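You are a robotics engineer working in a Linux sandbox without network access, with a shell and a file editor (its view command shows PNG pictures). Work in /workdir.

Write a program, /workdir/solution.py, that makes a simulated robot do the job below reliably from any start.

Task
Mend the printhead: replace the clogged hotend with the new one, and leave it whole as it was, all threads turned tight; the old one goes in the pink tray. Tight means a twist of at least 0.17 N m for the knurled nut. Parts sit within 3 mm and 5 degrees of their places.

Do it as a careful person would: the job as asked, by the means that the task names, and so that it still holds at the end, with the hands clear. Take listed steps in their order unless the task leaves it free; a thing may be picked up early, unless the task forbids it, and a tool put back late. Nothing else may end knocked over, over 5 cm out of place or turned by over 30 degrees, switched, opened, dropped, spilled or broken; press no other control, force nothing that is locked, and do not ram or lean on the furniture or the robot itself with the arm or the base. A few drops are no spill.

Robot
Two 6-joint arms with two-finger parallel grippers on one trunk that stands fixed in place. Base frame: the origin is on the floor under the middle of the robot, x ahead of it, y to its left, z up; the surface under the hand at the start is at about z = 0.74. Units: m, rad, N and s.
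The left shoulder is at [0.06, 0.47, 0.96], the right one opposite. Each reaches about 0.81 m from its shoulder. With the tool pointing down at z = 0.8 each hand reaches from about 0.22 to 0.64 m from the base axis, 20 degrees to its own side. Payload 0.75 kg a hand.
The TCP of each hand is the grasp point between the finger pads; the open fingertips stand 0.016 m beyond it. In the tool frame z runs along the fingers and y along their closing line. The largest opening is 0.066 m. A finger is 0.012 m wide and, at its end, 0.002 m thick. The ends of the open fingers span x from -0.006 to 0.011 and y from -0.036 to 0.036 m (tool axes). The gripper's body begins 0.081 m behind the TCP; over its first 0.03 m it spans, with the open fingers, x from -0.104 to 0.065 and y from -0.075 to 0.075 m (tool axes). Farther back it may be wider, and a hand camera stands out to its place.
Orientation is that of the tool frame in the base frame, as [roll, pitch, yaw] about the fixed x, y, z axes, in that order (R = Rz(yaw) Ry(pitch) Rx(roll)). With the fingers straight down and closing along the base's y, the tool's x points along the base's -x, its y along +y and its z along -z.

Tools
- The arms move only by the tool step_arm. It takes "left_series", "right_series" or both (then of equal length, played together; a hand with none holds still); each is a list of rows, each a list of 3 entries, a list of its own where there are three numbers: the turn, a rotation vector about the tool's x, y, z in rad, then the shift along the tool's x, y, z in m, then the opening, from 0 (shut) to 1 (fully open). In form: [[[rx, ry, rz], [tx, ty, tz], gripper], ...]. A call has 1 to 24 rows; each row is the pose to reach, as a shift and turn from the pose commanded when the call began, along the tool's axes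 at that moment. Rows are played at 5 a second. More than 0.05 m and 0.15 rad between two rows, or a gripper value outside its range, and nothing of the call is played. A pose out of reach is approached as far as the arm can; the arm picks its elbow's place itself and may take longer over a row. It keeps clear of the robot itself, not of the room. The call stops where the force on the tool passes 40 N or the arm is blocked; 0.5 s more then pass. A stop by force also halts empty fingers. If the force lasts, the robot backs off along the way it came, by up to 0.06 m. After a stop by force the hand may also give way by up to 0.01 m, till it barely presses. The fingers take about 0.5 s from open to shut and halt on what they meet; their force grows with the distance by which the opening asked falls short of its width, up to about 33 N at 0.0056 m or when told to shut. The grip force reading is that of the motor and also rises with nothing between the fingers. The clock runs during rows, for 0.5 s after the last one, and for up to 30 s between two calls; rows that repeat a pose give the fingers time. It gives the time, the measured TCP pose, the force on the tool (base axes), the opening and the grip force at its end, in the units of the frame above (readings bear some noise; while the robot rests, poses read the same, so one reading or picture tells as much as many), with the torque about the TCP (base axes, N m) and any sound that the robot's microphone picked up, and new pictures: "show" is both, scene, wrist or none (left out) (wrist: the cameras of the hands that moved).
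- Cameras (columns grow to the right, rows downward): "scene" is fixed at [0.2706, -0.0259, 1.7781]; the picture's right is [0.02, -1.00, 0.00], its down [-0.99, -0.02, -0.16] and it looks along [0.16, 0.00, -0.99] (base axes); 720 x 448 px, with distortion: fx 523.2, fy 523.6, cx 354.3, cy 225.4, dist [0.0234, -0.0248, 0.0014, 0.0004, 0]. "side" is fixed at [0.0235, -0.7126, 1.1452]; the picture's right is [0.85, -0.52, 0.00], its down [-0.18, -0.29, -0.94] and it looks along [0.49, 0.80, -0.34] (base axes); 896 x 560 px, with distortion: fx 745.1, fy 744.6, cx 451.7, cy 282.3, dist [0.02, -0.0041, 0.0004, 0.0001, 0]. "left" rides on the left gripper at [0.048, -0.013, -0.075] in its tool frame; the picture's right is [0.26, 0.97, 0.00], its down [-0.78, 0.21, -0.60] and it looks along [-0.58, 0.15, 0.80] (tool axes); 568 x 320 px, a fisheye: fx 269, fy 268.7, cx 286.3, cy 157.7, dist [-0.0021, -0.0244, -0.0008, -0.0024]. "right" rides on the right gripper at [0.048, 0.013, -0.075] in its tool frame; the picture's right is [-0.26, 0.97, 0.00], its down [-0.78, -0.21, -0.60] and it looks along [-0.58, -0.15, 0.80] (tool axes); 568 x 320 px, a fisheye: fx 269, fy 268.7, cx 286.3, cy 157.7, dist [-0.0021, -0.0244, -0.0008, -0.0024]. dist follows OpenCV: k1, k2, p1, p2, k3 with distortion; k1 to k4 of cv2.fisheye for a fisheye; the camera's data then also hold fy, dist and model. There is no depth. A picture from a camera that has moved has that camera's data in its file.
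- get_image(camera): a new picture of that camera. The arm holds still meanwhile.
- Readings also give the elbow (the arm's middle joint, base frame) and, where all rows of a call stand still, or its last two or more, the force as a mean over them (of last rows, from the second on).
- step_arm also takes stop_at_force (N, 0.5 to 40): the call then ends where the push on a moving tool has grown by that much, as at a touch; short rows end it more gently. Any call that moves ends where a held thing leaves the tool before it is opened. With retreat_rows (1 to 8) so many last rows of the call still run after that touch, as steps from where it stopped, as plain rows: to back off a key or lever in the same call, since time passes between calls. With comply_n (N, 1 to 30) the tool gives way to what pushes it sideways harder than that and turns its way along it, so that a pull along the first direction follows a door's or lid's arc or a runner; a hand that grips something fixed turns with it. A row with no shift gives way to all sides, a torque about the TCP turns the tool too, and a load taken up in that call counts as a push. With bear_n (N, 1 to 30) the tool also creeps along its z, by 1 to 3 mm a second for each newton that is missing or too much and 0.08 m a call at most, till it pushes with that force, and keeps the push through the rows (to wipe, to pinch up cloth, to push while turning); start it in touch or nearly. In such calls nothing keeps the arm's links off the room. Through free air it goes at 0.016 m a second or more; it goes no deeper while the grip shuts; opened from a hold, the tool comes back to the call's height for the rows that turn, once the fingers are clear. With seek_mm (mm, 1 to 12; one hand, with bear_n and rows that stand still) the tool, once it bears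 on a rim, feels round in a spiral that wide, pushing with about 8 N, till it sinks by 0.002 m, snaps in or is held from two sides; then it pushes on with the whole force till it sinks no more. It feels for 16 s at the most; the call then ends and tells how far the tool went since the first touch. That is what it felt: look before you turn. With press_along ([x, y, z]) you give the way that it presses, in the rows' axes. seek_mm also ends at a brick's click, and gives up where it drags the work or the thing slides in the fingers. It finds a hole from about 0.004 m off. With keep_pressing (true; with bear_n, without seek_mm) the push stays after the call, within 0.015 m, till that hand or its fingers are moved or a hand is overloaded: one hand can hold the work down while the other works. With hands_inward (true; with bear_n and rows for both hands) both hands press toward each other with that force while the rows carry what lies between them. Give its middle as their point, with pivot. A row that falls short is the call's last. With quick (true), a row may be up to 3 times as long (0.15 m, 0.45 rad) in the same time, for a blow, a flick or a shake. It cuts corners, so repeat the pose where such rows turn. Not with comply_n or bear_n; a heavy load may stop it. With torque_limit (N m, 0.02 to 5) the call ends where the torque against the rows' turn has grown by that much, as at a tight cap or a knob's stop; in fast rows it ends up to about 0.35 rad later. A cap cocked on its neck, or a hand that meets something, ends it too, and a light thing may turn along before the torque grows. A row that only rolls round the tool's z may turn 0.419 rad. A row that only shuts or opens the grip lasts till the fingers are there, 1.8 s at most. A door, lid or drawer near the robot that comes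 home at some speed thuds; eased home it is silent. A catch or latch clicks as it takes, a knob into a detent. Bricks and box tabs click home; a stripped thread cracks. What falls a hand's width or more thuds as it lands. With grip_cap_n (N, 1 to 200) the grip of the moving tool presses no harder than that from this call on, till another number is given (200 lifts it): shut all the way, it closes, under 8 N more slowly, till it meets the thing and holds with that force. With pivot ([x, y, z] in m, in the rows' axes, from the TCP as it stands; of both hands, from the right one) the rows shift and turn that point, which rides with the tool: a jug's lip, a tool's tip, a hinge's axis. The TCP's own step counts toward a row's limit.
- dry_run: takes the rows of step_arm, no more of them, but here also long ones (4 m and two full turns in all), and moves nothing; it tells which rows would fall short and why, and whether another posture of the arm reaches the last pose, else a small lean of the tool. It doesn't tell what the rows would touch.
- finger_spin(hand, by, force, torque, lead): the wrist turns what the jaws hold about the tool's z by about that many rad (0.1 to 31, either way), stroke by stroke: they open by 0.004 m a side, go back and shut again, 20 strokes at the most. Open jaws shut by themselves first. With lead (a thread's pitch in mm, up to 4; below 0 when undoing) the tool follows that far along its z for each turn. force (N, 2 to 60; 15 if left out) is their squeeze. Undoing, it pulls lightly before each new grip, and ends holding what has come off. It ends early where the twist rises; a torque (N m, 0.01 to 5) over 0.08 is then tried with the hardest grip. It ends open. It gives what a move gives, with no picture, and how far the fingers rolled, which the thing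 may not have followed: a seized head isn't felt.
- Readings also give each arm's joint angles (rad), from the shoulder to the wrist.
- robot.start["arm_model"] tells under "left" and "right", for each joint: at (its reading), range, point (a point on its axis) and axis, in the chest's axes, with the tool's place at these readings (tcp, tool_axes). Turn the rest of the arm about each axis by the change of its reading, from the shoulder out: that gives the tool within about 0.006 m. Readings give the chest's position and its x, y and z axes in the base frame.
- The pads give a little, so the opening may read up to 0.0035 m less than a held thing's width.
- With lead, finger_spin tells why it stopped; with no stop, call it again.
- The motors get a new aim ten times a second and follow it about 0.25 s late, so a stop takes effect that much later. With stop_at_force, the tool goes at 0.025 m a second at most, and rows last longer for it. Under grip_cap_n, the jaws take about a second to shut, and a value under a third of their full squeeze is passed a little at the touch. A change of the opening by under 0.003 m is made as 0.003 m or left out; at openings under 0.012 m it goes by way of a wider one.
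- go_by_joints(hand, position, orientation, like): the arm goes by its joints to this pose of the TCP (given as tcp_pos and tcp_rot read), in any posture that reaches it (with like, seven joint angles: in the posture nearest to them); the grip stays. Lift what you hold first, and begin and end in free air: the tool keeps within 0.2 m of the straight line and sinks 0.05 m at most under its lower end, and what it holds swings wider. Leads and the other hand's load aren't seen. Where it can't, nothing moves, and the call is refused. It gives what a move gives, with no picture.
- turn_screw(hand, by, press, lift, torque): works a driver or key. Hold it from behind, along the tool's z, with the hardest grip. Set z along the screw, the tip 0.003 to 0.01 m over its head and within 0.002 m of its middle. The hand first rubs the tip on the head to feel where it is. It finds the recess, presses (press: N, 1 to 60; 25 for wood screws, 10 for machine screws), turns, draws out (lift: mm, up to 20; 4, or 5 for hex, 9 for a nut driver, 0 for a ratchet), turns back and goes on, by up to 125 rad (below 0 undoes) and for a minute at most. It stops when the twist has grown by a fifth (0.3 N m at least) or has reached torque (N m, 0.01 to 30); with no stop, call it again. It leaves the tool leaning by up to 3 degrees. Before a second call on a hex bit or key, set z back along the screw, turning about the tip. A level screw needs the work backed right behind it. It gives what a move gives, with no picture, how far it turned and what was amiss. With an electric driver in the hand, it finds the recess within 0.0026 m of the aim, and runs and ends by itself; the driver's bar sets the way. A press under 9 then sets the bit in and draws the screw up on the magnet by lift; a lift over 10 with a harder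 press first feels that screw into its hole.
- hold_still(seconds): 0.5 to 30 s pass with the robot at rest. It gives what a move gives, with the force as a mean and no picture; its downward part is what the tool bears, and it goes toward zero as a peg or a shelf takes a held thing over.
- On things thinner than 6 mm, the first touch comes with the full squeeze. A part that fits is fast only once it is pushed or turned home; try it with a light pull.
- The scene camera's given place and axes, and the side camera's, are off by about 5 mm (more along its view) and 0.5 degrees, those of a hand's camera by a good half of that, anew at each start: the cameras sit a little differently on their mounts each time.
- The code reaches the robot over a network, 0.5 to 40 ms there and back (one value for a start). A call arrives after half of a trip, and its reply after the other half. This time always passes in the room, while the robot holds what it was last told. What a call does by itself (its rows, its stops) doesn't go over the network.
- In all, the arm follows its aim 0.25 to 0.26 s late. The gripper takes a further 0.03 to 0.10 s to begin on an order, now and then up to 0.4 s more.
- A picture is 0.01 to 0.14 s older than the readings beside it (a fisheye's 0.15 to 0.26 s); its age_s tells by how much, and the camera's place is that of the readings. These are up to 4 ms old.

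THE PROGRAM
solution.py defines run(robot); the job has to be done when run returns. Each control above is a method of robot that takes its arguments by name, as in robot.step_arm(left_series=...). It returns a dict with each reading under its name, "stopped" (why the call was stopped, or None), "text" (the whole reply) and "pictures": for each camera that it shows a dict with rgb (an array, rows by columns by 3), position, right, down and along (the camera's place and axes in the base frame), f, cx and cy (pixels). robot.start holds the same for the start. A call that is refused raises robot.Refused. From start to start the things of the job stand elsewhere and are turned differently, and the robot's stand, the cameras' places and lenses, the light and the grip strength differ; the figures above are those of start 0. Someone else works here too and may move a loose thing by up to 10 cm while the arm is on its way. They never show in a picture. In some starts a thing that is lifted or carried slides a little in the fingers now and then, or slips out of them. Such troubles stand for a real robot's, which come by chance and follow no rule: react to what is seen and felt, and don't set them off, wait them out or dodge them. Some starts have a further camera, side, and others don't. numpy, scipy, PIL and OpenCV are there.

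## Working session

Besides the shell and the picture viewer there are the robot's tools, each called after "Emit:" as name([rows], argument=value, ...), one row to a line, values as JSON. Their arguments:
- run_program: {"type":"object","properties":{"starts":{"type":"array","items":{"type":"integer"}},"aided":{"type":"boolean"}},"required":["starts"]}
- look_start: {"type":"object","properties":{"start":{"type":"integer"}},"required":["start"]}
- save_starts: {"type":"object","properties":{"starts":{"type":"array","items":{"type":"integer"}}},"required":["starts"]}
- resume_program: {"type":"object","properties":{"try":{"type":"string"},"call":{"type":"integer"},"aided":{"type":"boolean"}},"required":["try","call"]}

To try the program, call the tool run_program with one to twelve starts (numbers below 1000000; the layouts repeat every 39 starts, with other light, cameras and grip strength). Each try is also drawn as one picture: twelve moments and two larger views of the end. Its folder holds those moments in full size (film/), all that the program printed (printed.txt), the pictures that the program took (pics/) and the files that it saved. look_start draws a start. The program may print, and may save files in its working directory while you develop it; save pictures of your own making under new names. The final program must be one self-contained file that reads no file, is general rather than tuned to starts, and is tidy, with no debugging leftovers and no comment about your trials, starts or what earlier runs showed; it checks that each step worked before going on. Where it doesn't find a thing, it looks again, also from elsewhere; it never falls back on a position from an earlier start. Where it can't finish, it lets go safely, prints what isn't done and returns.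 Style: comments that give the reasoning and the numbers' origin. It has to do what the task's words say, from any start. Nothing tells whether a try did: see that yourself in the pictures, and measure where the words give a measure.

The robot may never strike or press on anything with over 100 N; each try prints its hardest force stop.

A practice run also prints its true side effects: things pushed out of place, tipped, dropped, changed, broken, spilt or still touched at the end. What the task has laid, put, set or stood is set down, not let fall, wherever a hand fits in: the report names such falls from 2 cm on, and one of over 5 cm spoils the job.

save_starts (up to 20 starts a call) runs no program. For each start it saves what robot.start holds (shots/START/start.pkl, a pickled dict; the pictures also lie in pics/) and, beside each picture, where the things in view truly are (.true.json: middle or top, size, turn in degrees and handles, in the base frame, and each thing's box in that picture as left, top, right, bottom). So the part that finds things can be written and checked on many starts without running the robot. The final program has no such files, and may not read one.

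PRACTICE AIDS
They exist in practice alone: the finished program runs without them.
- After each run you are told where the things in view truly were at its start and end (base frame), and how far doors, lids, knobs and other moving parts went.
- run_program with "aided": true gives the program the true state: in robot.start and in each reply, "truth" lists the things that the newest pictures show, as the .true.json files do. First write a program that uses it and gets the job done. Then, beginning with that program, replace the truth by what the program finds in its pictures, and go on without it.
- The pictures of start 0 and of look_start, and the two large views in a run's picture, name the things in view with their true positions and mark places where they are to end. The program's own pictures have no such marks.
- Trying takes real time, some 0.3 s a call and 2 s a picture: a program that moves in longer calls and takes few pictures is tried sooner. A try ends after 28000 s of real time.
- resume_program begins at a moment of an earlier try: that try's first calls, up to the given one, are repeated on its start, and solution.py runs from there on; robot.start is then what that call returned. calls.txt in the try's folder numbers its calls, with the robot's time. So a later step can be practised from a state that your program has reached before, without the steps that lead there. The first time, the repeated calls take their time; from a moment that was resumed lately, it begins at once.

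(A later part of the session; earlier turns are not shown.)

```bash
cd /workdir; cat dev/job.py
```

```text
# ---------------------------------------------------------------- the job

STROKE = rad(316)               # of the last joint, which ends at 175 degrees either way
RISE = PITCH * STROKE / (2 * np.pi)
TALLEST = 76.                   # the head with its cover on


class Job(World):

    def __init__(self, robot):
        super().__init__(robot)
        self.first_place = self.work_place = self.head.T     # of the head
        self.blocked = []           # places on the board where setting something down has failed
        self.friction = .06         # N m, in the left wrist's twist reading
        self.snapped = False        # whether the cover was heard to snap in

    # ------------------------------------------------------------ moving

    def travel(self, hand, goal, opening=None):
        """Up, across above everything on the way, and down to the goal."""
        start, load = hand.T, hand.load
        carried = np.vstack([[(0, -35, TIP), (0, 35, TIP)]] + ([apply(load.local, load.shape.corners)] if load else []))
        # Where the wrist has to go the long way round, a leaning hand sways on the way.
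        ups = np.array([T[2, :3] for T in [start] + hand.poses_to(goal)])
        hang = -(np.vstack([carried, GRIPPER_BODY.corners]) @ ups.T).min()
        a, way = start[:2, 3], (goal - start)[:2, 3]
        # A load is carried low, so that it wouldn't fall far. An empty hand keeps above all
        # things, wherever someone may have put them.
        top = BOARD_TOP + (8 if load or norm(way) < 25 else TALLEST - 8)
        wide = 150 if ups[:, 2].max() > -.8 else norm(carried[:, :2], axis=1).max() + 15
        for shape, T in self.obstacles(load, self.board):
            X = apply(T, shape.points[::4])
            beside = X[:, :2] - a - np.clip((X[:, :2] - a) @ way / (way @ way + 1e-9), 0, 1)[:, None] * way
            top = np.max(X[norm(beside, axis=1) < wide, 2], initial=top)
        level = top + hang + (14 if load else 22)
        if start[2, 3] < level - 3:
            hand.go(raised(start, level - start[2, 3]))
        if goal[2, 3] < level - 3:
            hand.go(raised(goal, level - goal[2, 3]), opening)
        hand.go(goal, opening)

    def rest(self, hand):
        """Out of the overhead camera's view and of the other hand's way, high above the board's end."""
        T = pose((330, 480 if hand is self.left else -480, 1000)) @ upright(0)
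        if norm(hand.miss(T)[:3]) > 40:
            self.travel(hand, T)

    def back_off(self, hand):
        """Off the work: back along the fingers, and up. A leaning right hand goes on back, from under the left one."""
        if hand.T[2, 3] < BOARD_TOP + 130:
            back = hand.T @ pose((0, 0, -18))
            for T in (back, raised(back, 12)):
                hand.go(T, step=8, free=False)
            if hand is self.right and hand.T[2, 2] > -.85:
                with suppress(Trouble):     # the robot's own body may be in the way
                    hand.go(hand.T @ pose((0, 0, -80)))

    # ------------------------------------------------------------ looking

    def look(self, hand, doubts=()):
        """Take the hand's bearings, check what it holds, and look at the things named; gives what was seen."""
        wanted = {hand.load: loose(1.2, .03)} if hand.load and hand.load.holder is hand else {}
        wanted.update(doubts)
        marks = {t: t.local for t in self.placed() if t.holder in (None, self.head) and t not in (self.head, self.board, *wanted)}
        doubts = {**{t: lying(.7, .01) if t.holder else lying(2, .02) for t in marks}, **wanted, self.board: lying(0, 0)}
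        if not self.head.lost:
            doubts[self.head] = doubts.pop(self.head, lying(1.5, .015))
        self.pic = self.picture(hand)
        seen = self.observe(hand, self.pic, doubts, wanted)
        # The other things serve as landmarks, but a glimpse of them is not worth keeping.
        for thing, local in marks.items():
            thing.local = local
        return seen

    def view(self, hand, at, height):
        """A pose within reach, about so high above the board, from which the hand's camera looks down on a place."""
        toward = (hand.shoulder - at)[:2]
        # The camera is on the shoulder's side and looks outward past the fingertips, 22 degrees
        # off the tool's axis; leaning toward the shoulder brings the wrist nearer still.
        ahead = (height + 75) * np.tan(rad(22)) - 48
        for lean in (0, 10, 20, 30, 40):
            T = (flat(at[0], at[1], BOARD_TOP) @ upright(np.arctan2(toward[1], toward[0]) + np.pi)
                 @ pose(rv=(0, -rad(lean), 0)) @ pose((ahead, 0, -height)))
            if hand.stretch(T) < REACH - 10:
                break
        return T

    def survey(self):
        """Find the head and its board from overhead, or else with the left hand's camera."""
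        self.rest(self.left)
        self.rest(self.right)
        for eye in (self.overhead, self.left):
            if eye is self.left:
                self.left.go(self.view(eye, AHEAD, 280))
            self.head.lost = self.board.lost = True
            if self.search(eye, self.picture(eye), self.head, AHEAD, 350):
                # The head stands in the middle of its board.
                self.board.T, self.board.lost = self.head.T, False
                pic = self.picture(eye)
                if self.board in self.observe(eye, pic, {self.head: lying(6, .06), self.board: lying(10, .03)}):
                    break
        else:
            self.head.lost = self.board.lost = True
            raise Trouble('the printhead was not found')
        self.first_place = self.work_place = self.head.T
        for thing in (self.tray, self.new):
            self.search(eye, pic, thing, self.board.T[:3, 3], 380, share=.25)

    def find(self, hand, thing):
        """Look for a lost thing: where it was last, where the overhead camera sees it, then all along the board."""
        def near(at):
            T = self.view(hand, at, 165 if thing in (self.head, self.tray) else 105)
            if hand.strain(T) > 1:
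                return False
            self.travel(hand, T, None if hand.load else WIDEST)
            self.look(hand)
            return self.search(hand, self.pic, thing, at, 150)

        def from_overhead():
            self.rest(self.left)
            self.rest(self.right)
            eye = self.overhead
            eye.blur(loose(1.5, .002))
            pic = self.picture(eye)
            self.observe(eye, pic, {t: lying(0, 0) for t in (self.head, self.board) if not t.lost})
            found = self.search(eye, pic, thing, self.board.T[:3, 3], 400, share=.25)
            thing.lose()
            return found and near(thing.middle()[:3, 3])
        before = thing.T
        thing.lose()
        if not (near(thing.middle()[:3, 3]) or from_overhead()
                or any(near(apply(self.board.T, (x, y, 0))) for x in range(-280, 281, 140) for y in (-70, 70))):
            raise Trouble('the %s was not found' % thing.name)
        if thing.seat is not None:
            self.in_seat(thing)
        elif thing is self.head:
            # Where someone else has put it is its place from now on.
            self.first_place = thing.T @ inv(before) @ self.first_place

    def take_bearings(self, hand):
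        """A hand's readings and the overhead camera disagree by up to 3 cm: the head shows by how much."""
        if not self.head.lost:
            self.travel(hand, self.view(hand, self.head.T[:3, 3], 165), WIDEST)
        if self.head.lost or self.head not in self.look(hand, {self.head: lying(3, .02)}):
            self.find(hand, self.head)

    def see(self, hand, thing):
        """Look at a thing near the fingers; it must be there, or somewhere in the picture."""
        if thing.holder is self.head:
            if self.head not in self.look(hand):
                raise Trouble('the printhead is not where it was')
        elif thing not in self.look(hand, {thing: thing.doubt(4)}):
            thing.lose()
            if not self.search(hand, self.pic, thing, thing.middle()[:3, 3], 130):
                self.find(hand, thing)

    def off_seat(self, thing):
        return twist(inv(self.head.T @ thing.seat) @ thing.T)

    def in_seat(self, thing):
        """Whether a part sits in its place (a nut: anywhere on its stud). If so, it rides with the head."""
        off, height, tilt = self.off_seat(thing), 0., rad(5)
        note('seat', thing.name, off)
        if thing in self.nuts:
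            height, tilt = np.clip(off[2], 0, THREAD), rad(9)
            off[2:] = off[2] - height, tilt_of(thing.T), 0, 0
        if norm(off[:3]) > 2.8 or norm(off[3:]) > tilt:
            return False
        thing.holder, thing.local = self.head, raised(thing.seat, height)
        return True

    def on_head(self, thing):
        return (np.abs(apply(inv(self.head.T), thing.middle()[:3, 3])[:2]) < 95).all()

    # ------------------------------------------------------------ picking up and setting down

    def awkward(self, hand, T, opening, obstacles):
        """0 for a pose that is within easy reach and leaves the gripper room."""
        effort = hand.effort(T)
        return effort + (max(0, 2.5 - self.clearance(T, opening, obstacles)) / 3 if effort < 2 else 0)

    def best_hold(self, hand, thing, holds, gape, goals):
        """The first of the holds that does here and at one of the goals."""
        def cost(rank):
            T = thing.T @ holds[rank]
            here = hand.effort(T) if thing.holder is self.head else self.awkward(hand, T, gape, self.obstacles(thing))
            there = min((hand.effort(goal @ holds[rank]) for goal in goals), default=0)
            # A nut is round: let the camera look toward the head.
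            liking = T[:3, 0] @ unit((self.head.T - thing.T)[:3, 3]) + 1 if thing in self.nuts else rank // 2 + .3 * (rank % 2)
            return here + there + .12 * liking
        return holds[min(range(len(holds)), key=cost)]

    def approach(self, hand, thing, grip, gape):
        """Bring the open fingers round a thing. Tells whether it still lay as it was thought to."""
        above = grip @ pose((0, 0, -48))
        self.travel(hand, thing.T @ above, gape)
        self.see(hand, thing)
        # Where the fingers have little room, look once more just above the thing.
        for back in (17, 0) if thing in (self.old, self.new) else (0,):
            off = hand.miss(thing.T @ above)
            if norm(np.cross(off[:3], hand.T[:3, 2])) > 18 or norm(off[3:]) > .25:
                return False
            hand.go(thing.T @ grip @ pose((0, 0, -back)), step=12)
            self.see(hand, thing)
            miss = hand.miss(thing.T @ grip @ pose((0, 0, -back)))
            # A finger that has landed on the thing would drag it over if it crept sideways.
            if norm(miss[:3]) > 11 or norm(miss[:2]) > 8 or miss[2] < -6:
                self.back_off(hand)
                thing.lost = thing.holder is None
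                return False
            hand.settle(thing.T @ grip @ pose((0, 0, -back)), 1.3)
        return True

    def find_flat(self, hand, thing):
        """Know where a thing lies, and have it right side up."""
        for _ in range(7):
            if thing.lost:
                self.find(hand, thing)
            if tilt_of(thing.T) < rad(40):
                return
            self.lay_flat(hand, thing)
        raise Trouble('the %s does not come to lie flat' % thing.name)

    def reach_for(self, hand, thing, goals=(), holds=None):
        """Bring the open fingers to one of a thing's holds; if it lies badly for that, lay it anew first."""
        for tries in range(6):
            self.find_flat(hand, thing)
            gape = thing.gape + 3 * (not self.on_head(thing))
            grip = self.best_hold(hand, thing, holds or thing.holds, gape, goals)
            # A tight place is given two tries, since the gripper's shape is drawn a little large.
            if thing.holder is None and self.awkward(hand, thing.T @ grip, gape, self.obstacles(thing) * (tries > 1)) > 2:
                self.lay_flat(hand, thing)
            elif self.approach(hand, thing, grip, gape):
                return
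        raise Trouble('the %s is not lying still' % thing.name)

    def pick(self, hand, thing, goals=(), holds=None):
        """Take a thing, and lift it slowly and straight off its guides or the board."""
        self.reach_for(hand, thing, goals, holds)
        height = thing.entry + 10 if self.on_head(thing) else 12
        hand.take(thing, thing.width)
        hand.go(raised(hand.T, height), step=5, free=False)

    def righted(self, thing, grip, opening):
        """How far a gripper can turn a thing up and still clear the board: a cost, and the thing's turn then.

        From a tilt of 12 degrees anything sinks flat, so that more isn't worth leaning the hand for.
        """
        up = thing.T[2, :3]
        axis = grip[:3, 1] if up[2] < -.9 else unit(np.cross(up, (0, 0, 1)))
        ups = Rot.from_rotvec(np.outer(rad(np.arange(-120, 121, 2)), axis)).apply(up)
        gripper = apply(grip, np.vstack([finger_shape(opening).corners, GRIPPER_BODY.corners]))
        tilt, lean = deg(np.arccos(np.clip([ups[:, 2], -ups @ grip[:3, 2]], -1, 1)))
        room = (gripper @ ups.T).min(0) - (thing.shape.corners @ ups.T).min(0)
        if thing is self.cover:
            # It is top-heavy: let go at over 25 degrees, it would fall back and roll far.
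            room *= (tilt < 20) | (tilt > 87)
        cost = np.maximum(tilt, 12) / 30 + (lean / 90) ** 2 + 9 * ((room < 2.5) | (lean > 70))
        return cost.min(), shortest_turn(ups[cost.argmin()], (0, 0, 1))

    def best_pinch(self, hand, thing):
        """The hold that can be taken here and lets the thing be turned up the most."""
        def cost(pinch):
            return self.righted(thing, pinch.T, pinch.width + 12)[0] + (lean_of(thing.T @ pinch.T) / rad(90)) ** 2 + pinch.less / 10

        def from_above(pinch):
            T = thing.T @ pinch.T
            return lean_of(T) < rad(53) and apply(T, (3.3, 0, TIP))[2] > thing.middle()[2, 3] - 11
        best, least = None, np.inf
        for pinch in sorted(filter(from_above, thing.pinches), key=cost):
            if cost(pinch) > least:
                break
            awkward = max(self.awkward(hand, thing.T @ pinch.T @ pose((0, 0, -back)), pinch.width + 9, self.obstacles())
                          for back in (0, 48))
            if awkward < 2 and cost(pinch) + 2 * awkward < least:
                best, least = pinch, cost(pinch) + 2 * awkward
        if best is None:
            thing.lose()
            raise Trouble('the %s lies where the fingers cannot take it' % thing.name)
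        note('pinch', thing.name, least, tilt_of(thing.T) * 57.3, tilt_of(self.righted(thing, best.T, best.width + 12)[1]) * 57.3)
        return best

    def lay_flat(self, hand, thing):
        """Take a thing however it lies, turn it up as far as the hand can, and let it sink onto the board.
< truncated lines 287-551 >
... head.T)[:2, 3]) < 8 and abs(yaw_of(inv(place) @ head.T)) < rad(6):
                return
            self.reach_for(hand, bar, [place @ bar.seat])
            hand.take(bar, bar.width, fixed=True)
            grip = inv(head.T) @ hand.T
            # Pushed outward, the soft arm also bears down, and the head would wedge. Aiming 14 mm
            # too high takes most of its weight instead, if a nut holds the bar.
            lift = 14 * any(nut.holder is head for nut in self.nuts)
            hand.go(raised(hand.T, lift), step=4, free=False)
            goal = raised(place @ grip, lift)
            hand.go(goal, step=4, free=False)
            # The arm trails under the head's friction: ask for as much again as is lacking.
            hand.go(pose(hand.miss(goal)[:3] * (1, 1, 0)) @ goal, step=3, free=False)
            note('carried', hand.miss(place @ grip), hand.force)
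            hand.go(pose(-hand.miss(goal)[:3] * (1, 1, 0)) @ place @ grip, step=3, free=False)
            hand.press(0)
            T = hand.T @ inv(grip)
            head.T = flat(*T[:2, 3], BOARD_TOP, yaw_of(T))
            hand.release(bar.gape)
            hand.go(raised(hand.T, 30), step=12)
            if head not in self.look(hand, {head: lying(3, .04)}):
                raise Trouble('the printhead is not where it was drawn')
            note('slid', twist(inv(place) @ head.T))

    def height(self, nut):
        return nut.local[2, 3] - nut.seat[2, 3]

    def set_height(self, nut, height):
        nut.holder, nut.local = self.head, raised(nut.seat, np.clip(height, 0, THREAD))

    def about(self, nut):
        """The hold on a nut that leaves the left hand rolled as it is."""
        T = nut.T @ nut.holds[0]
        return T @ flat(0, 0, 0, yaw_of(inv(T) @ self.left.T))

    def regrip(self, nut, sense, measure):
        """Wind the open hand to where a stroke of this sense begins, and grip the nut; `measure` its height first."""
        hand = self.left
        # A roll shakes the other joints toward their commands, so these must not lead.
        hand.press(0)
        hand.check(hand.roll(hand.q[5] - sense * STROKE / 2))
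        if measure:
            seen = self.look(hand, {nut: np.array([.8, .8, 1.2, 0, 0, 0]), self.head: lying(2, .04)})
            note('nut', nut.local[:3, 3], 'head', twist(inv(self.first_place) @ self.head.T))
            if self.head not in seen or nut not in seen or not self.in_seat(nut):
                nut.lose()
                raise Trouble('the %s is not seen on its stud' % nut.name)
        T = self.about(nut)
        miss = hand.miss(T, (0, 0, TIP))
        note('regrip', miss)
        if norm(miss[:2]) > 7:
            raise Trouble('the fingers have strayed from the %s' % nut.name)
        if norm(miss[:3]) > 2.5 or norm(miss[3:]) > rad(1.5):
            hand.go(T, step=5)
        hand.settle(T, 1.2, tries=3)
        hand.take(nut, nut.width, fixed=True)

    def loosen(self):
        """Break a nut loose. Till the twist falls off, the light head may turn along: press it down harder."""
        hand = self.left
        for force in (4, 10, 16):
            hand.press(force)
            hand.check(hand.roll(-rad(24), rad(3)))
            note('loosen', force, hand.torque, deg(hand.lead()[5]), hand.force)
            if abs(hand.torque) < .22:
                return
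            turned_along = self.head not in self.look(hand)
            if turned_along:
                hand.check(hand.roll(rad(22), rad(3)))
        if turned_along:
            raise Trouble('a nut does not come loose')

    def unscrew(self, nut):
        """Stroke by stroke till the nut is seen to be at the thread's end; then one more, and lift it."""
        hand = self.left
        self.plan_work_place()
        self.slide_head(self.work_place)
        self.reach_for(hand, nut)
        for stroke in range(13):
            measure = stroke == 1 or self.height(nut) > THREAD - 1.2
            self.regrip(nut, -1, measure)
            last = self.height(nut) > THREAD - (.7 if stroke < 8 else 1.5)
            if stroke == 0:
                self.loosen()
            # A slight pull lets the hand rise with the nut.
            hand.press(-.5)
            hand.check(hand.roll(hand.q[5] - STROKE / 2))
            self.set_height(nut, self.height(nut) + RISE)
            if last:
                before = hand.T
                nut.hand_to(hand)
                hand.go(raised(before, 10), step=3, free=False)
                seen = self.look(hand)
                note('lifted', self.off_seat(nut))
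                if self.head in seen and self.off_seat(nut)[2] > THREAD + 2.5:
                    hand.go(raised(before, 18), step=5, free=False)
                    return
                hand.go(before, step=3, free=False)
                self.set_height(nut, THREAD - RISE)
            hand.press(0)
            hand.release(nut.gape)
        raise Trouble('the %s does not come off' % nut.name)

    def tighten(self, force):
        """A slow stroke, pressing the head down with a force. Gives the highest twist reached, if the nut has seated."""
        hand = self.left
        while hand.q[5] > rad(5) - STROKE / 2:
            hand.press(force)
            if hand.roll(min(rad(69), hand.q[5] + STROKE / 2), rad(3), torque_limit=.1):
                self.friction += .2 * (-hand.torque - self.friction)
                note('slow', deg(hand.q[5]), deg(hand.lead()[5]), hand.torque)
                continue
            hand.check(True)
            note('stop', deg(hand.q[5]), hand.torque)
            hand.press(force)
            peak = self.wind_up()
            if peak > .09:
                return peak
        return 0.

    def wind_up(self):
        """Turn a nut on in small steps, up to a twist of 0.28 N m, well over the 0.17 that are asked.

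        The motor's twist is noisy, but the joint's lag is not: the readings give the level and the
        lag the course. The joint's own friction is taken off. Where the pads slip, the twist rises
        and falls with the knurl, about every 23 degrees, so two such periods are tried.
        """
        hand, lags, readings, peak = self.left, [], [], 0.
        while peak < .28 and len(lags) < (24 if peak > .09 else 6) and hand.q[5] > -rad(170):
            hand.check(hand.roll(rad(2)))
            lags.append(-hand.lead()[5] * STIFFNESS[5])
            readings.append(-hand.torque - self.friction)
            peak = max(lags) - np.mean(lags) + np.mean(readings) - .03 / np.sqrt(len(lags))
            note('tight', deg(hand.q[5]), deg(hand.lead()[5]), hand.torque, peak, hand.force)
        return peak

    def screw_on(self, nut):
        hand = self.left
        if nut.lost:
            self.find(hand, nut)
        if nut.holder is self.head:
            self.reach_for(hand, nut)
        else:
            self.plan_work_place()
            self.slide_head(self.work_place)
            self.insert(nut, THREAD)
            hand.press(0)
            hand.release(nut.gape)
            self.set_height(nut, THREAD)
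            # If the nut had turned in the fingers, the hand leans now.
            if norm(hand.miss(self.about(nut))[3:]) > rad(3):
                hand.go(self.about(nut), step=5)
        slow = 0
        for stroke in range(12):
            # A fast stroke can't be stopped in time, so it is made only well short of the seat.
            self.regrip(nut, 1, stroke in (0, 2) or self.height(nut) < 2.4)
            if self.height(nut) > 2:
                hand.press(3 if self.height(nut) > THREAD - 1.5 else .5)
                hand.check(hand.roll(STROKE))
            elif self.tighten(3 + 3 * min(slow // 2, 4)) > (.22 if slow < 4 else .19):
                hand.press(0)
                hand.release(nut.gape)
                self.set_height(nut, 0)
                hand.go(raised(hand.T, 20), step=12)
                if nut not in self.look(hand, {nut: loose(1.2, .02), self.head: lying(2, .04)}) or not self.in_seat(nut) or self.height(nut) > 2:
                    raise Trouble('the %s is tight, but not down on the bar' % nut.name)
                return self.set_height(nut, 0)
            else:
                slow += 1
            self.set_height(nut, self.height(nut) - RISE)
            hand.press(0)
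            hand.release(nut.gape)
        raise Trouble('the %s does not come tight' % nut.name)

    # ------------------------------------------------------------ the hotends

    def check_new(self):
        """See closely how the new hotend lies, and lay it flat while the board has room for that."""
        self.take_bearings(self.left)
        self.new.lose()
        self.find_flat(self.left, self.new)

    def tray_places(self):
        toward = unit((self.right.shoulder - self.tray.T[:3, 3]) * (1, 1, 0))
        return [(pose(toward * shift) @ self.tray.T @ flat(0, 0, 4, rad(a)) @ flat(*-self.old.shape.centre[:2]), shift / 10)
                for shift in (0, 14) for a in range(0, 360, 30)]

    def meetings(self, grips):
        """Places on the board for the clogged hotend that both hands reach; `grips` are the left one's, with costs."""
        def beyond(hand, T, grip):
            return max(0, hand.stretch(T @ grip) - REACH + 20) + 8 * lean_of(grip)
        # With its length across the robot's front, each hand can lean toward its own shoulder.
        for T, lack in self.free_places(self.old, rad([60, 90, 120, 240, 270, 300]) - yaw_of(self.board.T)):
            if lack < 12 and abs(T[1, 3]) < 130:
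                far = min(beyond(self.right, T, grip) for grip in self.old.holds[::2])
                yield from ((T, grip, lack + far + beyond(self.left, T, grip) + cost) for grip, cost in grips)

    def plan_meeting(self):
        """The best of those places, and the left hand's grip for it."""
        old, left, right = self.old, self.left, self.right
        grips = [(grip, 60 * left.effort(old.T @ grip)) for grip in old.holds]
        obstacles = self.obstacles(old)

        def cost(option):
            T, grip, cost = option
            return cost + 30 * (self.awkward(left, T @ grip, old.gape + 3, obstacles)
                                + min(self.awkward(right, T @ other, old.gape + 3, obstacles) for other in old.holds))
        options = sorted(self.meetings(grips), key=lambda option: option[2])[:240:6]
        if not options:
            raise Trouble('there is no place that both hands reach')
        note('meeting', cost(min(options, key=cost)), twist(inv(self.board.T) @ min(options, key=cost)[0]))
        return min(options, key=cost)[:2]

    def old_to_tray(self):
        """The tray is beyond the left hand's reach: it lays the clogged hotend where the right one can take it."""
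        left, right, old = self.left, self.right, self.old
        if old.lost:
            self.rest(left if old.T[1, 3] < 0 else right)
            self.find(right if old.T[1, 3] < 0 else left, old)
        far = old.T[1, 3] > 160 or (old.T[1, 3] > 0 and min(right.strain(old.T @ grip) for grip in old.holds) > 1)
        if far or self.on_head(old):
            self.rest(right)
            self.find_flat(left, old)
            place, grip = self.plan_meeting()
            self.pick(left, old, holds=[grip])
            self.look(left)
            self.put(left, place)
        self.rest(left)
        if self.tray.lost:
            self.find(right, self.tray)
        if not self.in_tray():
            self.pick(right, old, [T for T, _ in self.tray_places()[::2]])
            self.travel(right, self.view(right, self.tray.T[:3, 3], 100))
            self.see(right, self.tray)
            places = [(T, cost + abs(yaw_of(inv(old.T) @ T))) for T, cost in self.tray_places()]
            self.put(right, self.best_place(right, places, old.gape + 3))
        if not self.in_tray():
            raise Trouble('the clogged hotend is not in the tray')
        self.rest(right)

    def in_tray(self):
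        return (np.abs(apply(inv(self.tray.T) @ self.old.T, self.old.shape.corners)) < (58, 56, 32)).all()

    # ------------------------------------------------------------ the whole

    def finish(self):
        self.take_bearings(self.left)
        self.rest(self.left)
        self.rest(self.right)

    def steps(self):
        return [('find the printhead', self.survey),
                ('find the new hotend', self.check_new),
                *[('take the %s off' % part.name, partial(self.take_off, part)) for part in (self.cover, self.duct, *self.nuts, self.bar)],
                ('lay the clogged hotend in the tray', self.old_to_tray),
                *[('put the %s in' % part.name, partial(self.put_on, part)) for part in (self.new, self.bar)],
                *[('tighten the %s' % nut.name, partial(self.screw_on, nut)) for nut in self.nuts],
                ('slide the head back to its place', lambda: self.slide_head(self.first_place)),
                ('put the fan duct on', partial(self.put_on, self.duct)),
                ('snap the cover on', self.cover_on),
                ('take the hands clear', self.finish)]

    def free_hands(self):
        """Leave a part that is on its guides there, set any other down, and get off the work."""
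        for hand in (self.left, self.right):
            thing = hand.load
            if thing is not None:
                off = self.off_seat(thing)
                if thing.holder is self.head or (norm(off[:2]) < 4 and off[2] < thing.entry - 2):
                    hand.press(0)
                    hand.release(thing.gape)
                    thing.lost = thing.holder is not self.head
            self.back_off(hand)
        for hand in (self.right, self.left):
            if hand.load is not None:
                self.park(hand)
            if hand is self.right:
                self.rest(hand)

    def attempt(self, step):
        """Do a step; after trouble, free the hands, take new bearings and go on from what is seen."""
        for again in range(8):
            try:
                if again and not self.board.lost:
                    self.free_hands()
                    self.take_bearings(self.left)
                return step()
            except Exception as error:      # also a refused call, or a fit that fails on an odd picture
                trouble = error
                note('!!', trouble, '' if isinstance(error, Trouble) else traceback.format_exc())
        raise trouble

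    def give_up(self):
        for _ in range(3):
            with suppress(Exception):
                self.free_hands()
                return self.rest(self.left)


def run(robot):
    job = Job(robot)
    steps = job.steps()
    for i, (_, step) in enumerate(steps):
        try:
            job.attempt(step)
        except Exception as trouble:
            job.give_up()
            print('Stopped, because %s. Not done: %s.' % (trouble, '; '.join(what for what, _ in steps[i:])))
            return
    print('The printhead is mended.')
```

```bash
cd /workdir; sed -n 285,555p dev/job.py
```

```text
    def lay_flat(self, hand, thing):
        """Take a thing however it lies, turn it up as far as the hand can, and let it sink onto the board.

        That is about 80 degrees, so what lies upside down comes to lie on its side first.
        """
        grip, width, _ = self.best_pinch(hand, thing)
        if not self.approach(hand, thing, grip, width + 9):
            return
        hand.take(thing, width)
        hand.go(raised(hand.T, 15), step=5, free=False)
        self.look(hand)
        lie = self.righted(thing, inv(thing.local), width + 12)[1]
        lie[:3, 3] = np.r_[(thing.shape.centre - apply(lie, thing.shape.centre))[:2], -apply(lie, thing.shape.corners)[:, 2].min()]
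        # Near the board's middle line and well within reach, the hand is free to lean any way next time.
        places = [(T @ lie, lack + .02 * norm((T - thing.T)[:2, 3]) + .1 * abs((inv(self.board.T) @ T)[1, 3] + 20)
                   + max(0, hand.stretch(T @ thing.holds[0]) - EASY_REACH + 30))
                  for T, lack in self.free_places(thing, rad(np.arange(0, 360, 45)))]
        T = self.best_place(hand, places, width + 12)
        self.travel(hand, raised(T, 15) @ inv(thing.local))
        self.look(hand)
        # It has to touch before it is let go, or it drops onto the lower finger and tips back.
        hand.go(raised(T, -4) @ inv(thing.local), step=4, free=False)
        hand.release(width + 12)
        thing.lose()
        self.back_off(hand)

    def put(self, hand, T):
        """Set what the hand holds down at the pose T."""
        thing = hand.load
        # If this goes wrong, the next try is made elsewhere.
        self.blocked.append(T)
        self.travel(hand, raised(T, 20) @ inv(thing.local))
        self.look(hand)
        # The arm gives by about 2 mm before its weight is off the thing.
        hand.go(raised(T, -2) @ inv(thing.local), step=4, free=False)
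        if (thing.T - T)[2, 3] > 1.5:
            hand.go(raised(T, -5) @ inv(thing.local), step=3, free=False)
        note('down', twist(inv(T) @ thing.T), hand.force, deg(hand.lead()))
        # The height is known to about 5 mm, and the flattest part is 9 mm thick.
        if (thing.T - T)[2, 3] > 7:
            raise Trouble('something lies where the %s was to go' % thing.name)
        self.blocked.pop()
        hand.release(thing.gape + 3)
        thing.T = T @ flat(*twist(inv(T) @ thing.T)[:2])
        hand.go(raised(hand.T, 26), step=15)
        self.see(hand, thing)

    def free_places(self, thing, turns):
        """Poses on the board for a thing, with how much room (mm) each lacks for it and for the fingers."""
        boxes = [(self.board.T, (x - a, y - b), (x + a, y + b), 14) for x, y, a, b, _ in RIBS]
        boxes.append((self.work_place, self.head.low, self.head.high, 27))
        boxes += [(T, (-30, -30), (30, 30), 45) for T in self.blocked]
        for other in self.placed():
            if other.holder is None and other not in (thing, self.board):
                gap = 45 if other is self.new else 35 if self.cover in (thing, other) else 27
                boxes.append((other.T, other.low, other.high, gap))
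        taken, wanted = [], []
        for T, low, high, gap in boxes:
            points = list(product(*(np.linspace(a, b, int((b - a) / 10) + 2) for a, b in zip(low[:2], high[:2])), [0]))
            taken.append(apply(inv(self.board.T) @ T, points)[:, :2])
            wanted.append(np.full(len(points), gap))
        taken, wanted = np.vstack(taken), np.concatenate(wanted)
        middles = np.mgrid[-350:351:10, -130:91:10].reshape(2, -1).T
        half = (thing.high - thing.low)[:2] / 2
        for turn in turns:
            R = flat(0, 0, 0, turn)[:2, :2]
            gaps = norm(np.maximum(np.abs((taken @ R)[None] - (middles @ R)[:, None]) - half, 0), axis=2)
            lack = np.maximum((wanted - gaps).max(1), 0)
            fits = (np.abs(middles) + np.abs(R) @ half < (362, 142)).all(1) & (gaps.min(1) > 4)
            for xy, short in zip(middles[fits], lack[fits]):
                yield self.board.T @ flat(*xy, 0, turn) @ flat(*-thing.shape.centre[:2]), short

    def best_place(self, hand, places, opening):
        """Of poses with their costs, the one that is best if reach and room for the gripper count too."""
        thing, best, least = hand.load, None, np.inf
        grip, obstacles = inv(thing.local), self.obstacles(thing)
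        places = [(T, cost + max(0, hand.stretch(T @ grip) - REACH + 10)) for T, cost in places]
        for T, cost in sorted(places, key=lambda place: place[1])[:500]:
            if cost > least:
                break
            cost += 30 * self.awkward(hand, T @ grip, opening, obstacles)
            if cost < least:
                best, least = T, cost
        if best is None:
            raise Trouble('there is no room for the %s' % thing.name)
        note('place', thing.name, least, twist(inv(self.board.T) @ best))
        return best

    def park(self, hand):
        """Set what the hand holds aside on the board: near the head, and turned no more than need be."""
        thing = hand.load
        self.look(hand)
        turn = yaw_of(inv(self.board.T) @ thing.T)
        # The board's right half is kept free for handing the clogged hotend over.
        places = [(T, lack + .03 * norm((T - self.head.T)[:2, 3]) + 2 * abs(yaw_of(inv(thing.T) @ T))
                   + (hand is self.left) * max(0, (inv(self.head.T) @ T)[0, 3] + 60))
                  for T, lack in self.free_places(thing, turn + rad([0, 90, -90]))]
        self.put(hand, self.best_place(hand, places, thing.gape + 3))

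    # ------------------------------------------------------------ taking off and putting on

    def take_off(self, thing):
        hand = self.left
        if thing.lost:
            self.find(hand, thing)
        if thing.holder is self.head and thing is self.cover:
            self.pull_cover()
        elif thing.holder is self.head and thing in self.nuts:
            self.unscrew(thing)
        elif self.on_head(thing) or tilt_of(thing.T) > rad(10):
            self.pick(hand, thing)
        if hand.load is not None:
            self.plan_work_place()
            self.park(hand)

    def insert(self, thing, home=0.):
        """Fetch a part and bring it down over its guides, till it is `home` above its seat."""
        hand = self.left

        def aim(height):
            return self.head.T @ raised(thing.seat, height) @ inv(thing.local)

        def look():
            if not {self.head, thing} <= set(self.look(hand)):
                raise Trouble('the %s or its seat is not seen well enough' % thing.name)

        def entered():
            note('insert', self.off_seat(thing))
            return self.off_seat(thing)[2] < max(thing.entry - 3, home + .5)
        self.pick(hand, thing, [self.head.T @ thing.seat])
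        self.travel(hand, aim(thing.entry + 20))
        look()
        for _ in range(6):
            if self.awkward(hand, aim(home), thing.gape, self.obstacles(*self.parts, self.new)) > 1.9:
                raise Trouble('the %s has turned too far in the fingers' % thing.name)
            hand.go(aim(thing.entry + 4), step=8)
            look()
            hand.settle(aim(thing.entry + 3), .6, thing.local[:3, 3], height=1.5, tries=6)
            hand.go(aim(max(thing.entry - 6, home - 2)), step=2.5, free=False)
            if not entered():
                # The guides leave about 1 mm of play, and a stretched arm may stray by 3 on the way down.
                hand.feel(hand.miss(aim(home), thing.local[:3, 3])[:2], 3.5)
                if not entered():
                    continue
            if thing.entry - home > 6:
                hand.go(aim(home - 2), step=4, free=False)
            look()
            off = self.off_seat(thing)
            note('inserted', off)
            if off[2] < home + 2.3 and norm(off[:2]) < 3.2 and tilt_of(thing.T) < rad(6):
                return
        raise Trouble('the %s does not go into its place' % thing.name)

    def let_go_in_place(self, thing):
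        """Let go of a part, and see from above that it sits in its place."""
        hand = self.left
        hand.press(0)
        hand.release(thing.gape)
        hand.go(raised(hand.T, 24), step=12)
        seen = self.look(hand, {thing: loose(1.5, .04)})
        if self.head not in seen or thing not in seen or not self.in_seat(thing):
            thing.lose()
            if not (self.head in seen and self.search(hand, self.pic, thing, self.head.T[:3, 3], 100) and self.in_seat(thing)):
                raise Trouble('the %s does not sit in its place' % thing.name)

    def put_on(self, thing):
        if thing.lost:
            self.find(self.left, thing)
        if thing.holder is not self.head:
            self.insert(thing)
            self.let_go_in_place(thing)

    # ------------------------------------------------------------ the cover

    def hold_head_down(self, pull):
        """Press on a free corner of the head's block with the shut right hand, clear of the left one at `pull`."""
        hand = self.right
        others = self.obstacles(self.head) + [(shape, raised(pull, z)) for z in (0, 30)
                                              for shape in (finger_shape(self.cover.gape), GRIPPER_BODY)]

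        def stance(bearing, lean, roll, up=0., back=0.):
            return (self.head.T @ flat(49, -38, 28 + up, rad(bearing)) @ pose(rv=(0, rad(lean), 0))
                    @ upright(np.pi - rad(roll)) @ pose((-3.3, 0, -TIP - back)))

        def cost(angles):
            T = stance(*angles)
            return hand.strain(T) + max(0, 12 - self.clearance(T, 0., others)) / 8 + angles[1] / 100
        angles = min(product((-30, -45, -60, -75), (38, 45, 52, 60), (-90, -45, 0)), key=cost)
        note('stance', angles, cost(angles))
        # Shut fingers hide half of the picture, so the looks are taken with open ones, from a little way off.
        self.travel(hand, stance(*angles, 40, 60), WIDEST)
        self.see(hand, self.duct)
        hand.go(stance(*angles, 22, 25), 40, step=15)
        self.see(hand, self.duct)
        hand.set_fingers(0)
        hand.go(stance(*angles, 6), step=10)
        hand.settle(stance(*angles, 5), 2.)
        hand.go(stance(*angles, -3), step=3, free=False)
        for force in (10, 20):
            hand.press(force)

    def pull_cover(self):
        """The cover's snaps hold up to 25 N and the head weighs about 11 N, so the other hand holds that down."""
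        hand, cover = self.left, self.cover
        self.travel(hand, self.view(hand, apply(self.head.T, (-200, 0, 0)), 190))
        self.take_bearings(self.right)
        # The left hand leans away from the right one.
        grip = hold((12, 0, 33.5), 180, 25)
        self.hold_head_down(cover.T @ grip)
        self.reach_for(hand, cover, holds=[grip])
        hand.take(cover, cover.width)
        before, hand.sounds = hand.T, []
        for force in range(4, 33, 3):
            if force == 16 and self.right.force[2] < 30:
                self.right.press(25)
            hand.press(-force)
            note('pull', force, hand.force, hand.T[2, 3] - before[2, 3], self.right.force)
            if hand.sounds or hand.T[2, 3] > before[2, 3] + 14:
                break
        # Its tabs still drag in their slots, so that the arm trails by up to 10 mm.
        for height in (20, 30):
            hand.go(raised(before, height), step=4, free=False)
            seen = self.look(hand, {cover: loose(2, .07)})
            note('lift', hand.force, hand.T[2, 3] - before[2, 3], self.off_seat(cover))
            if {self.head, cover} <= set(seen) and self.off_seat(cover)[2] > 8:
                break
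        else:
            hand.go(before, step=5, free=False)
            raise Trouble('the cover does not come off')
        hand.go(raised(before, 32), step=8)
        self.back_off(self.right)
        self.rest(self.right)

    def cover_on(self):
        """Unpressed, the cover rests about 3 mm above its seat: push harder till it is heard to snap."""
        hand, cover = self.left, self.cover
        if cover.lost:
            self.find(hand, cover)
        hand.sounds = []
        if cover.holder is self.head:
            self.reach_for(hand, cover)
            hand.take(cover, cover.width)
        else:
            self.insert(cover, 2.)
        for force in range(3, 31, 3):
            pushed = hand.push((0, 0, -force), (3.3, 0, TIP))
            self.snapped |= any('snap' in sound for sound in hand.sounds)
            note('press', force, hand.force, self.off_seat(cover))
            if not pushed or hand.force[2] > (20 if self.snapped else 35):
                break
        self.let_go_in_place(cover)
        if not self.snapped:
            raise Trouble('the cover has not snapped in')

    # ------------------------------------------------------------ the nuts

    def plan_work_place(self):
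        """Where the head has to stand for the left hand to be upright over both nuts."""
        over = max(self.left.stretch(self.head.T @ nut.seat @ nut.holds[0]) for nut in self.nuts) - REACH
        toward = unit((self.left.shoulder - self.head.T[:3, 3]) * (1, 1, 0))
        self.work_place = pose(toward * (over + 5 if over > 8 else 0)) @ self.head.T

    def slide_head(self, place):
        """Draw the head along the board by its bar, which sits on the studs."""
        hand, bar, head = self.left, self.bar, self.head
        for _ in range(3):
            if norm((place - head.T)[:2, 3]) < 8 and abs(yaw_of(inv(place) @ head.T)) < rad(6):
                return
            self.reach_for(hand, bar, [place @ bar.seat])
            hand.take(bar, bar.width, fixed=True)
            grip = inv(head.T) @ hand.T
```

```bash
cd /workdir; sed -n 1,340p dev/world.py
```

```text
# ---------------------------------------------------------------- what is where

Pinch = namedtuple('Pinch', 'T width less')
Match = namedtuple('Match', 'merit share look T')


class Trouble(Exception):
    """A step didn't work out; it may be tried again."""


def best_of(matches):
    return max(matches, key=lambda match: match.merit, default=Match(0, 0, None, np.eye(4)))


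def lying(shift, turn):
    """Doubt (mm, rad) in the pose of a thing that lies flat."""
    return np.array([shift, shift, 0, 0, 0, turn])


def loose(shift, turn):
    return np.repeat([shift, turn], 3)


def hold(at, yaw, lean=0., off=3.3):
    """Tool pose with the fingertips at a point; their middle lies 3.3 mm off the tool's axis."""
    return pose(at) @ upright(rad(yaw)) @ pose(rv=(0, rad(lean), 0)) @ pose((-off, 0, -TIP))


def pinches(at, across, width, deep):
    """Holds from all round a closing line through a point, with the fingertips so deep past it, or 3 mm less."""
    F = pose(at) @ shortest_turn((0, 1, 0), across)
    return [Pinch(F @ pose(rv=(0, rad(a), 0)) @ flat(0, 0, deep - less - TIP, rad(b)) @ flat(-3.3, 0), width, less)
            for a, b, less in product(range(0, 360, 10), (0, 180), (0, 3))]


class Thing:
    """A rigid thing. It lies loose, or rides with its holder: a hand, or the head."""

    def __init__(self, name, shape, seat=None, entry=0., width=0., gape=0., holds=()):
        """A part has a seat on the head, meets its guides `entry` above it, and is gripped across
        `width`, with the fingers coming open to `gape`, in one of the tool poses `holds`."""
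        self.name, self.shape, self.seat, self.entry = name, shape, seat, entry
        self.width, self.gape, self.holds = width, gape, holds
        self.holder, self.local, self.lost = None, flat(0, 0, BOARD_TOP), True
        self.low, self.high = shape.corners.min(0), shape.corners.max(0)
        self.looks = [shape]            # bare metal is light or dark, as what it mirrors
        self.rests = [(np.eye(4), self.looks)]      # the ways in which it can lie, and how it may look then
        self.pinches = []               # other holds, to lay it flat after a fall
        self.period = None              # the step by which its slots or fins repeat

    @property
    def T(self):
        return self.local if self.holder is None else self.holder.T @ self.local

    @T.setter
    def T(self, T):
        self.local = T if self.holder is None else inv(self.holder.T) @ T

    def may_rest(self, *turns, look=None):
        """Add ways to lie, given as rotation vectors in degrees."""
        for turn in turns:
            T = pose(rv=rad(turn))
            self.rests.append((raised(T, -apply(T, self.shape.corners)[:, 2].min()), [look] if look else self.looks))

    def hand_to(self, holder):
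        T = self.T
        self.holder = holder
        self.T = T

    def lose(self):
        self.hand_to(None)
        self.lost = True

    def middle(self):
        return pose(apply(self.T, self.shape.centre))

    def distance(self, X):
        return self.shape.distance(apply(inv(self.T), X))

    def move(self, step):
        """Shift the thing and turn it about its middle (base axes)."""
        self.T = self.middle() @ untwist(step) @ inv(self.middle()) @ self.T

    def doubt(self, shift):
        """A thing that is known to lie flat keeps its height and stays level."""
        return lying(shift, shift / 70) if abs(self.T[2, 2]) > 1 - 1e-6 else loose(.7 * shift, shift / 50)


def erring(T, error):
    """A pose, shifted and turned on the spot (base axes)."""
    E = pose(T[:3, 3] + error[:3], error[3:])
    E[:3, :3] = E[:3, :3] @ T[:3, :3]
    return E


class Eye:
    """A camera whose true pose is its read pose and an error, which its pictures reveal.

    The error is `effect` times some unknown causes, kept in a Kalman filter. The last six of
    them are a plain shift and turn.
    """

    def __init__(self, robot, name, read, doubts):
        self.robot, self.name, self.read = robot, name, read
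        self.mount, self.gain = np.eye(4), np.ones(3)
        self.causes, self.spread = np.zeros(len(doubts)), np.diag(doubts) ** 2

    effect = np.eye(6)

    @property
    def T(self):
        return erring(self.read, self.effect @ self.causes)

    @property
    def cov(self):
        return self.effect @ self.spread @ self.effect.T

    @property
    def camera(self):
        return self.T @ self.mount

    def miss(self, T, at=(0, 0, 0)):
        """What the point `at` lacks to where T puts it, and the turn that is lacking (base axes)."""
        return np.r_[apply(T, at) - apply(self.T, at), twist(T @ inv(self.T))[3:]]

    def blur(self, doubt):
        self.spread = self.spread + np.diag(np.r_[np.zeros(len(self.spread) - 6), doubt]) ** 2

    def assume(self, T):
        self.causes = self.causes + np.r_[np.zeros(len(self.causes) - 6), self.miss(T)]

    def learn(self, T, cov):
        gain = self.spread @ self.effect.T @ inv(self.cov)
        self.causes = self.causes + gain @ self.miss(T)
        self.spread = self.spread - gain @ (self.cov - cov) @ gain.T
        self.assume(T)

    def picture(self):
        return Picture(self.robot.get_image(camera=self.name)['pictures'][self.name])


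class Hand(Arm, Eye):
    """An arm with its camera, moved in the terms of what the cameras see."""

    def __init__(self, robot, side):
        Arm.__init__(self, robot, side)
        # Its causes of error: the whole room seems shifted (by the overhead camera's own error), and
        # each joint reads off by up to some degrees, most of all at the wrist.
        Eye.__init__(self, robot, side, self.read, np.r_[loose(10, .01), .01, .012, .02, .04, .03, .04, loose(1, .005)])
        self.load, self.width, self.last = None, 0., self.read.copy()
        self.find_mount(Picture(robot.start['pictures'][side]))

    def take_in(self, reply):
        Arm.take_in(self, reply)
        self.effect = self.effect_at(self.q)

    def effect_at(self, q):
        T, J = self.forward(q)
        room = np.eye(6)
        room[:3, 3:] = np.cross(np.eye(3), T[:3, 3] - AHEAD).T
        return np.hstack([room, J / loose(1, 200)[:, None], np.eye(6)])

    def find_mount(self, pic):
        """The camera sits up to some 9 mm off its given place: the fingers in its picture tell where."""
        T = inv(pic.read) @ self.read
        backdrop = Shape([box(-900, 900, -900, 900, 200, 210, STEEL, edges=False)])
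        fingers = finger_shape(round(self.opening, 1))
        edges = Edges(pic, [(fingers, T), (backdrop, T)], 0, 100)
        shifts = np.mgrid[-5:5.1, -5:5.1, -10.5:11:1.5].reshape(3, -1).T
        px = pic.project(apply(T, edges.X)[None] + shifts[:, None])
        out = 3 * np.sign(edges.after - edges.before)[:, :1] * edges.across
        contrast = np.clip((pic.colours(px + out) - pic.colours(px - out)).mean(2), 0, 50).mean(1)
        first = pose(shifts[contrast.argmax()]) @ T
        fit = Fit(pic, [(fingers, first), (backdrop, T)], {0: 5}, [([0], np.eye(4), np.diag(loose(2, .003)) ** 2)])
        note('mount', self.side, fit.share[0], (untwist(fit.steps[0]) @ first - T)[:3, 3])
        self.mount = inv(untwist(fit.steps[0]) @ first if fit.share[0] > .4 else T)

    def picture(self):
        # What the filter's causes don't explain (the gears' play, the links' give) is about a
        # millimetre and a quarter of a degree, and more after a long way.
        way, angle = norm(twist(inv(self.last) @ self.read).reshape(2, 3), axis=1)
        swing = norm((self.last - self.read)[:3, 2])
        self.blur(loose(.6 + .008 * way + .3 * angle + 1.5 * swing, .005 + 3e-5 * way + .002 * angle + .006 * swing))
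        self.last = self.read.copy()
        return Eye.picture(self)

    def as_read(self, T):
        return erring(T, -self.effect @ self.causes)

    def poses_to(self, T):
        return [erring(self.forward(q)[0], self.effect_at(q) @ self.causes) for q in self.path(self.as_read(T), 99)]

    def stretch(self, T):
        return norm(apply(self.as_read(T), self.wrist) - self.shoulder)

    def strain(self, T):
        """0 for a pose that the arm takes with ease, 1 at the limit of its reach or of a joint."""
        if self.stretch(T) > 604:
            return 2. + (self.stretch(T) - 604) / 20
        q = self.joints_for(self.as_read(T))
        room = np.minimum(q - self.limits[:, 0], self.limits[:, 1] - q).min()
        return max(0., (self.stretch(T) - REACH) / 20, 1 - (room - rad(4)) / rad(12))

    def effort(self, T):
        """The strain, and a little for a nearly straight arm, which comes to rest up to 1 cm off its aim."""
        return self.strain(T) + max(0., self.stretch(T) - EASY_REACH) / 120

    def check(self, done):
        if self.load is not None and self.opening < self.width - 4:
            thing, self.load = self.load, None
            if thing.holder is self:
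                thing.lose()
            raise Trouble('the %s slipped out of the fingers' % thing.name)
        if not done:
            raise Trouble('the %s arm was stopped: %s' % (self.side, self.reply['stopped'] or 'out of reach'))

    def go(self, T, opening=None, step=30., free=True):
        """In a straight line; `free` is false where the hand may meet something."""
        if self.stretch(T) > 610:
            raise Trouble('a place is out of the %s arm\'s reach' % self.side)
        goal = erring(T, -self.effect_at(self.joints_for(self.as_read(T))) @ self.causes)
        self.check(self.follow(self.path(goal, step), opening, free))

    def settle(self, T, within, at=(0, 0, TIP), height=2., tries=4):
        """Creep till the point `at` is so many mm from its aim, sideways and in height.

        After so many tries, twice that is good enough.
        """
        weights = np.array([1, 1, within / height, .2, .2, .25])
        for slack in [1] * tries + [2] * 3:
            miss = self.miss(T, at) / slack
            if norm(miss * loose(1, 200) * weights) < 1.3 * within + .3 and norm(miss[:2]) < within:
                return
            self.check(self.nudge(miss * slack, self.read[:3, :3] @ np.asarray(at, float), weights))

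    def feel(self, about, radius):
        """Lead the fingertips round a spiral, about a point so far beside them.

        Only the wrist's joints turn for this: the shoulder and the elbow would stick and jump.
        """
        wrist = apply(self.command, self.wrist)
        lever = apply(self.command, (0, 0, TIP)) - wrist
        shares = np.r_[np.linspace(0, 1, 21), 0]
        shifts = [np.r_[about + radius * s * np.array([np.cos(6 * np.pi * s), np.sin(6 * np.pi * s)]), 0] for s in shares]
        self.check(self.send([pose(wrist, np.cross(lever, shift) / (lever @ lever)) @ pose(-wrist) @ self.command for shift in shifts]))

    def press(self, force, at=(3.3, 0, TIP)):
        """Push down with the fingertips (below 0: pull up; 0: let the joints rest)."""
        self.check(self.push((0, 0, -force), at))

    def set_fingers(self, opening):
        self.check(self.send([self.command], opening))

    def take(self, thing, width, fixed=False):
        """Shut the fingers on a thing; unless it is fixed, it rides with the hand from now on."""
        before = self.opening
        self.set_fingers(0)
        # The pads give, so the opening may read up to 3.5 mm less than the width.
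        if not width - 4 < self.opening < width + 4.5:
            closed = self.opening
            self.set_fingers(before)
            thing.lose()
            raise Trouble('the fingers closed to %.0f mm on the %s' % (closed, thing.name))
        self.load, self.width = thing, self.opening
        if not fixed:
            thing.hand_to(self)

    def release(self, opening):
        if self.load.holder is self:
            self.load.hand_to(None)
        self.load = None
        self.set_fingers(opening)


def tint(colours):
    """Hue (two numbers) and brightness against the bare board's; glare and shade leave the hue alone."""
    a, b = np.sqrt(colours + 10), np.sqrt(np.array(GREY_BLUE) + 10.)
    hue = (unit(a) - unit(b)) @ np.array([[5, -5, 0], [3, 3, -6.]]).T
    return np.dstack([hue, 2.5 * np.log(norm(a, axis=-1) / norm(b))])


def softened(tints):
    """Strong tints scaled down, so that a thing's pale parts count nearly as much as its bold ones."""
    return tints / np.sqrt(1 + np.sum(tints ** 2, 2, keepdims=True) / .5 ** 2)


class World:
    """The things of the job, kept up to date by fitting their shapes to the pictures."""

    def __init__(self, robot):
        self.left, self.right = Hand(robot, 'left'), Hand(robot, 'right')
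        # The board's place in the overhead camera's picture is the reference for all else, so
        # that only this camera's height and tilt are in doubt.
        self.overhead = Eye(robot, 'scene', Picture(robot.start['pictures']['scene']).read, np.array([.1, .1, 6, .003, .003, 1e-4]))
        self.board, self.tray = Thing('board', board_shape()), Thing('tray', tray_shape())
        self.head = Thing('printhead', head_shape())
        self.cover = Thing('cover', cover_shape(), flat(0, 0, 29), 6.7, 42.6, 60,
                           [hold((0, 0, 33.5), a, lean) for lean in (0, 15, -15) for a in (180, 0)])
        self.cover.period = (7.5, 0, 0)
        self.cover.may_rest((90, 0, 0), look=fallen_cover_shape(False))
        self.cover.may_rest((180, 0, 0), look=fallen_cover_shape(True))
        # Only at a leg's lower corner does the inner finger get past the skirt at a steep angle.
        self.cover.pinches = [p for i, j in product(SIDES, SIDES) for p in pinches((56.5 * i, 15.5 * j, 10), (1, 0, 0), 9.5, 3)]
        self.duct = Thing('fan duct', duct_shape(), flat(0, -43, 44), 12.3, 29.6, 42,
                          [hold((0, 0, 7.5), a, lean) for lean in (0, 15, -15) for a in (180, 0)])
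        self.duct.may_rest((102, 0, 0), (180, 0, 0))
        self.duct.pinches = pinches((0, 0, 8), (0, 0, 1), 16, 0) + [p for i in SIDES for p in pinches((22 * i, 0, 2.4), (0, 1, 0), 34.4, 5)]
        self.bar = Thing('clamp bar', bar_shape(), flat(0, 0, 44), 20, 18, 32,
                         [hold((0, 0, 3 + abs(lean) / 15), a, lean) for lean in (0, 15, -15) for a in (180, 0)])
        self.bar.may_rest((90, 0, 0))
        self.bar.pinches = pinches((0, 0, 4.5), (0, 0, 1), 9, 1) + pinches((0, 0, 4.5), (0, 1, 0), 18, 1)
        # A nut is held on the tool's axis, to be turned about it.
        round_holds = [hold((0, 0, 4.5), a, off=0) for a in range(0, 360, 30)]
        self.nuts = [Thing(name, nut_shape(BRASS, KNURL), flat(34 * i, 0, 53), 11, 24.4, 35, round_holds)
                     for name, i in zip(('left nut', 'right nut'), SIDES)]
        for nut in self.nuts:
            nut.looks += [nut_shape(OCHRE, OCHRE), nut_shape(BRONZE, BRONZE)]
            # It can also rest on the edges of boss and rim; upside down, `see_way_up` tells it apart.
            nut.may_rest((90, 0, 0), (51, 0, 0))
            nut.pinches = [p for across in ring(0, 0, 1, 24)[:12] for p in pinches((0, 0, 9.5), np.r_[across, 0], 24.4, 3)]
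        # The fingertips stay above the pocket's rim, and the open fingers just fit between the studs.
        by_heatsink = (flat(0, 0, 28), 5.3, 21.8, 32, [hold((0, -4, 8), a, lean) for lean in (0, 15, -15, 28, -28) for a in (90, 270)])
        goo = [rod(1, -34, 4.5, 14.4, 14.6, GOO, edges=False)]
        self.old = Thing('clogged hotend', hotend_shape(SOOT, CHAR, SOOT, SOOT, goo), *by_heatsink)
        self.new = Thing('new hotend', hotend_shape(SILVER, DARK, BLUE, BRASS), *by_heatsink)
        self.new.looks.append(hotend_shape(SLATE, BLACK, BLUE, BRASS))
        for hotend in (self.old, self.new):
            hotend.period = (0, 3.46, 0)
            hotend.may_rest((0, 90, 0))
            # Across the heatsink's ends, the fingertips have to stay short of the throat.
            hotend.pinches = pinches((0, 0, 8), (0, 1, 0), 26, -5) + pinches((0, -4, 8), (1, 0, 0), 21.8, 2)
        self.parts = [self.cover, self.duct, *self.nuts, self.bar, self.old]
        for part in self.parts:
            part.holder, part.local, part.lost = self.head, part.seat, False
        self.things = [self.board, self.tray, self.head, self.new] + self.parts

    def placed(self):
        return [t for t in self.things if not t.lost and not (t.holder is self.head and self.head.lost)]
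```

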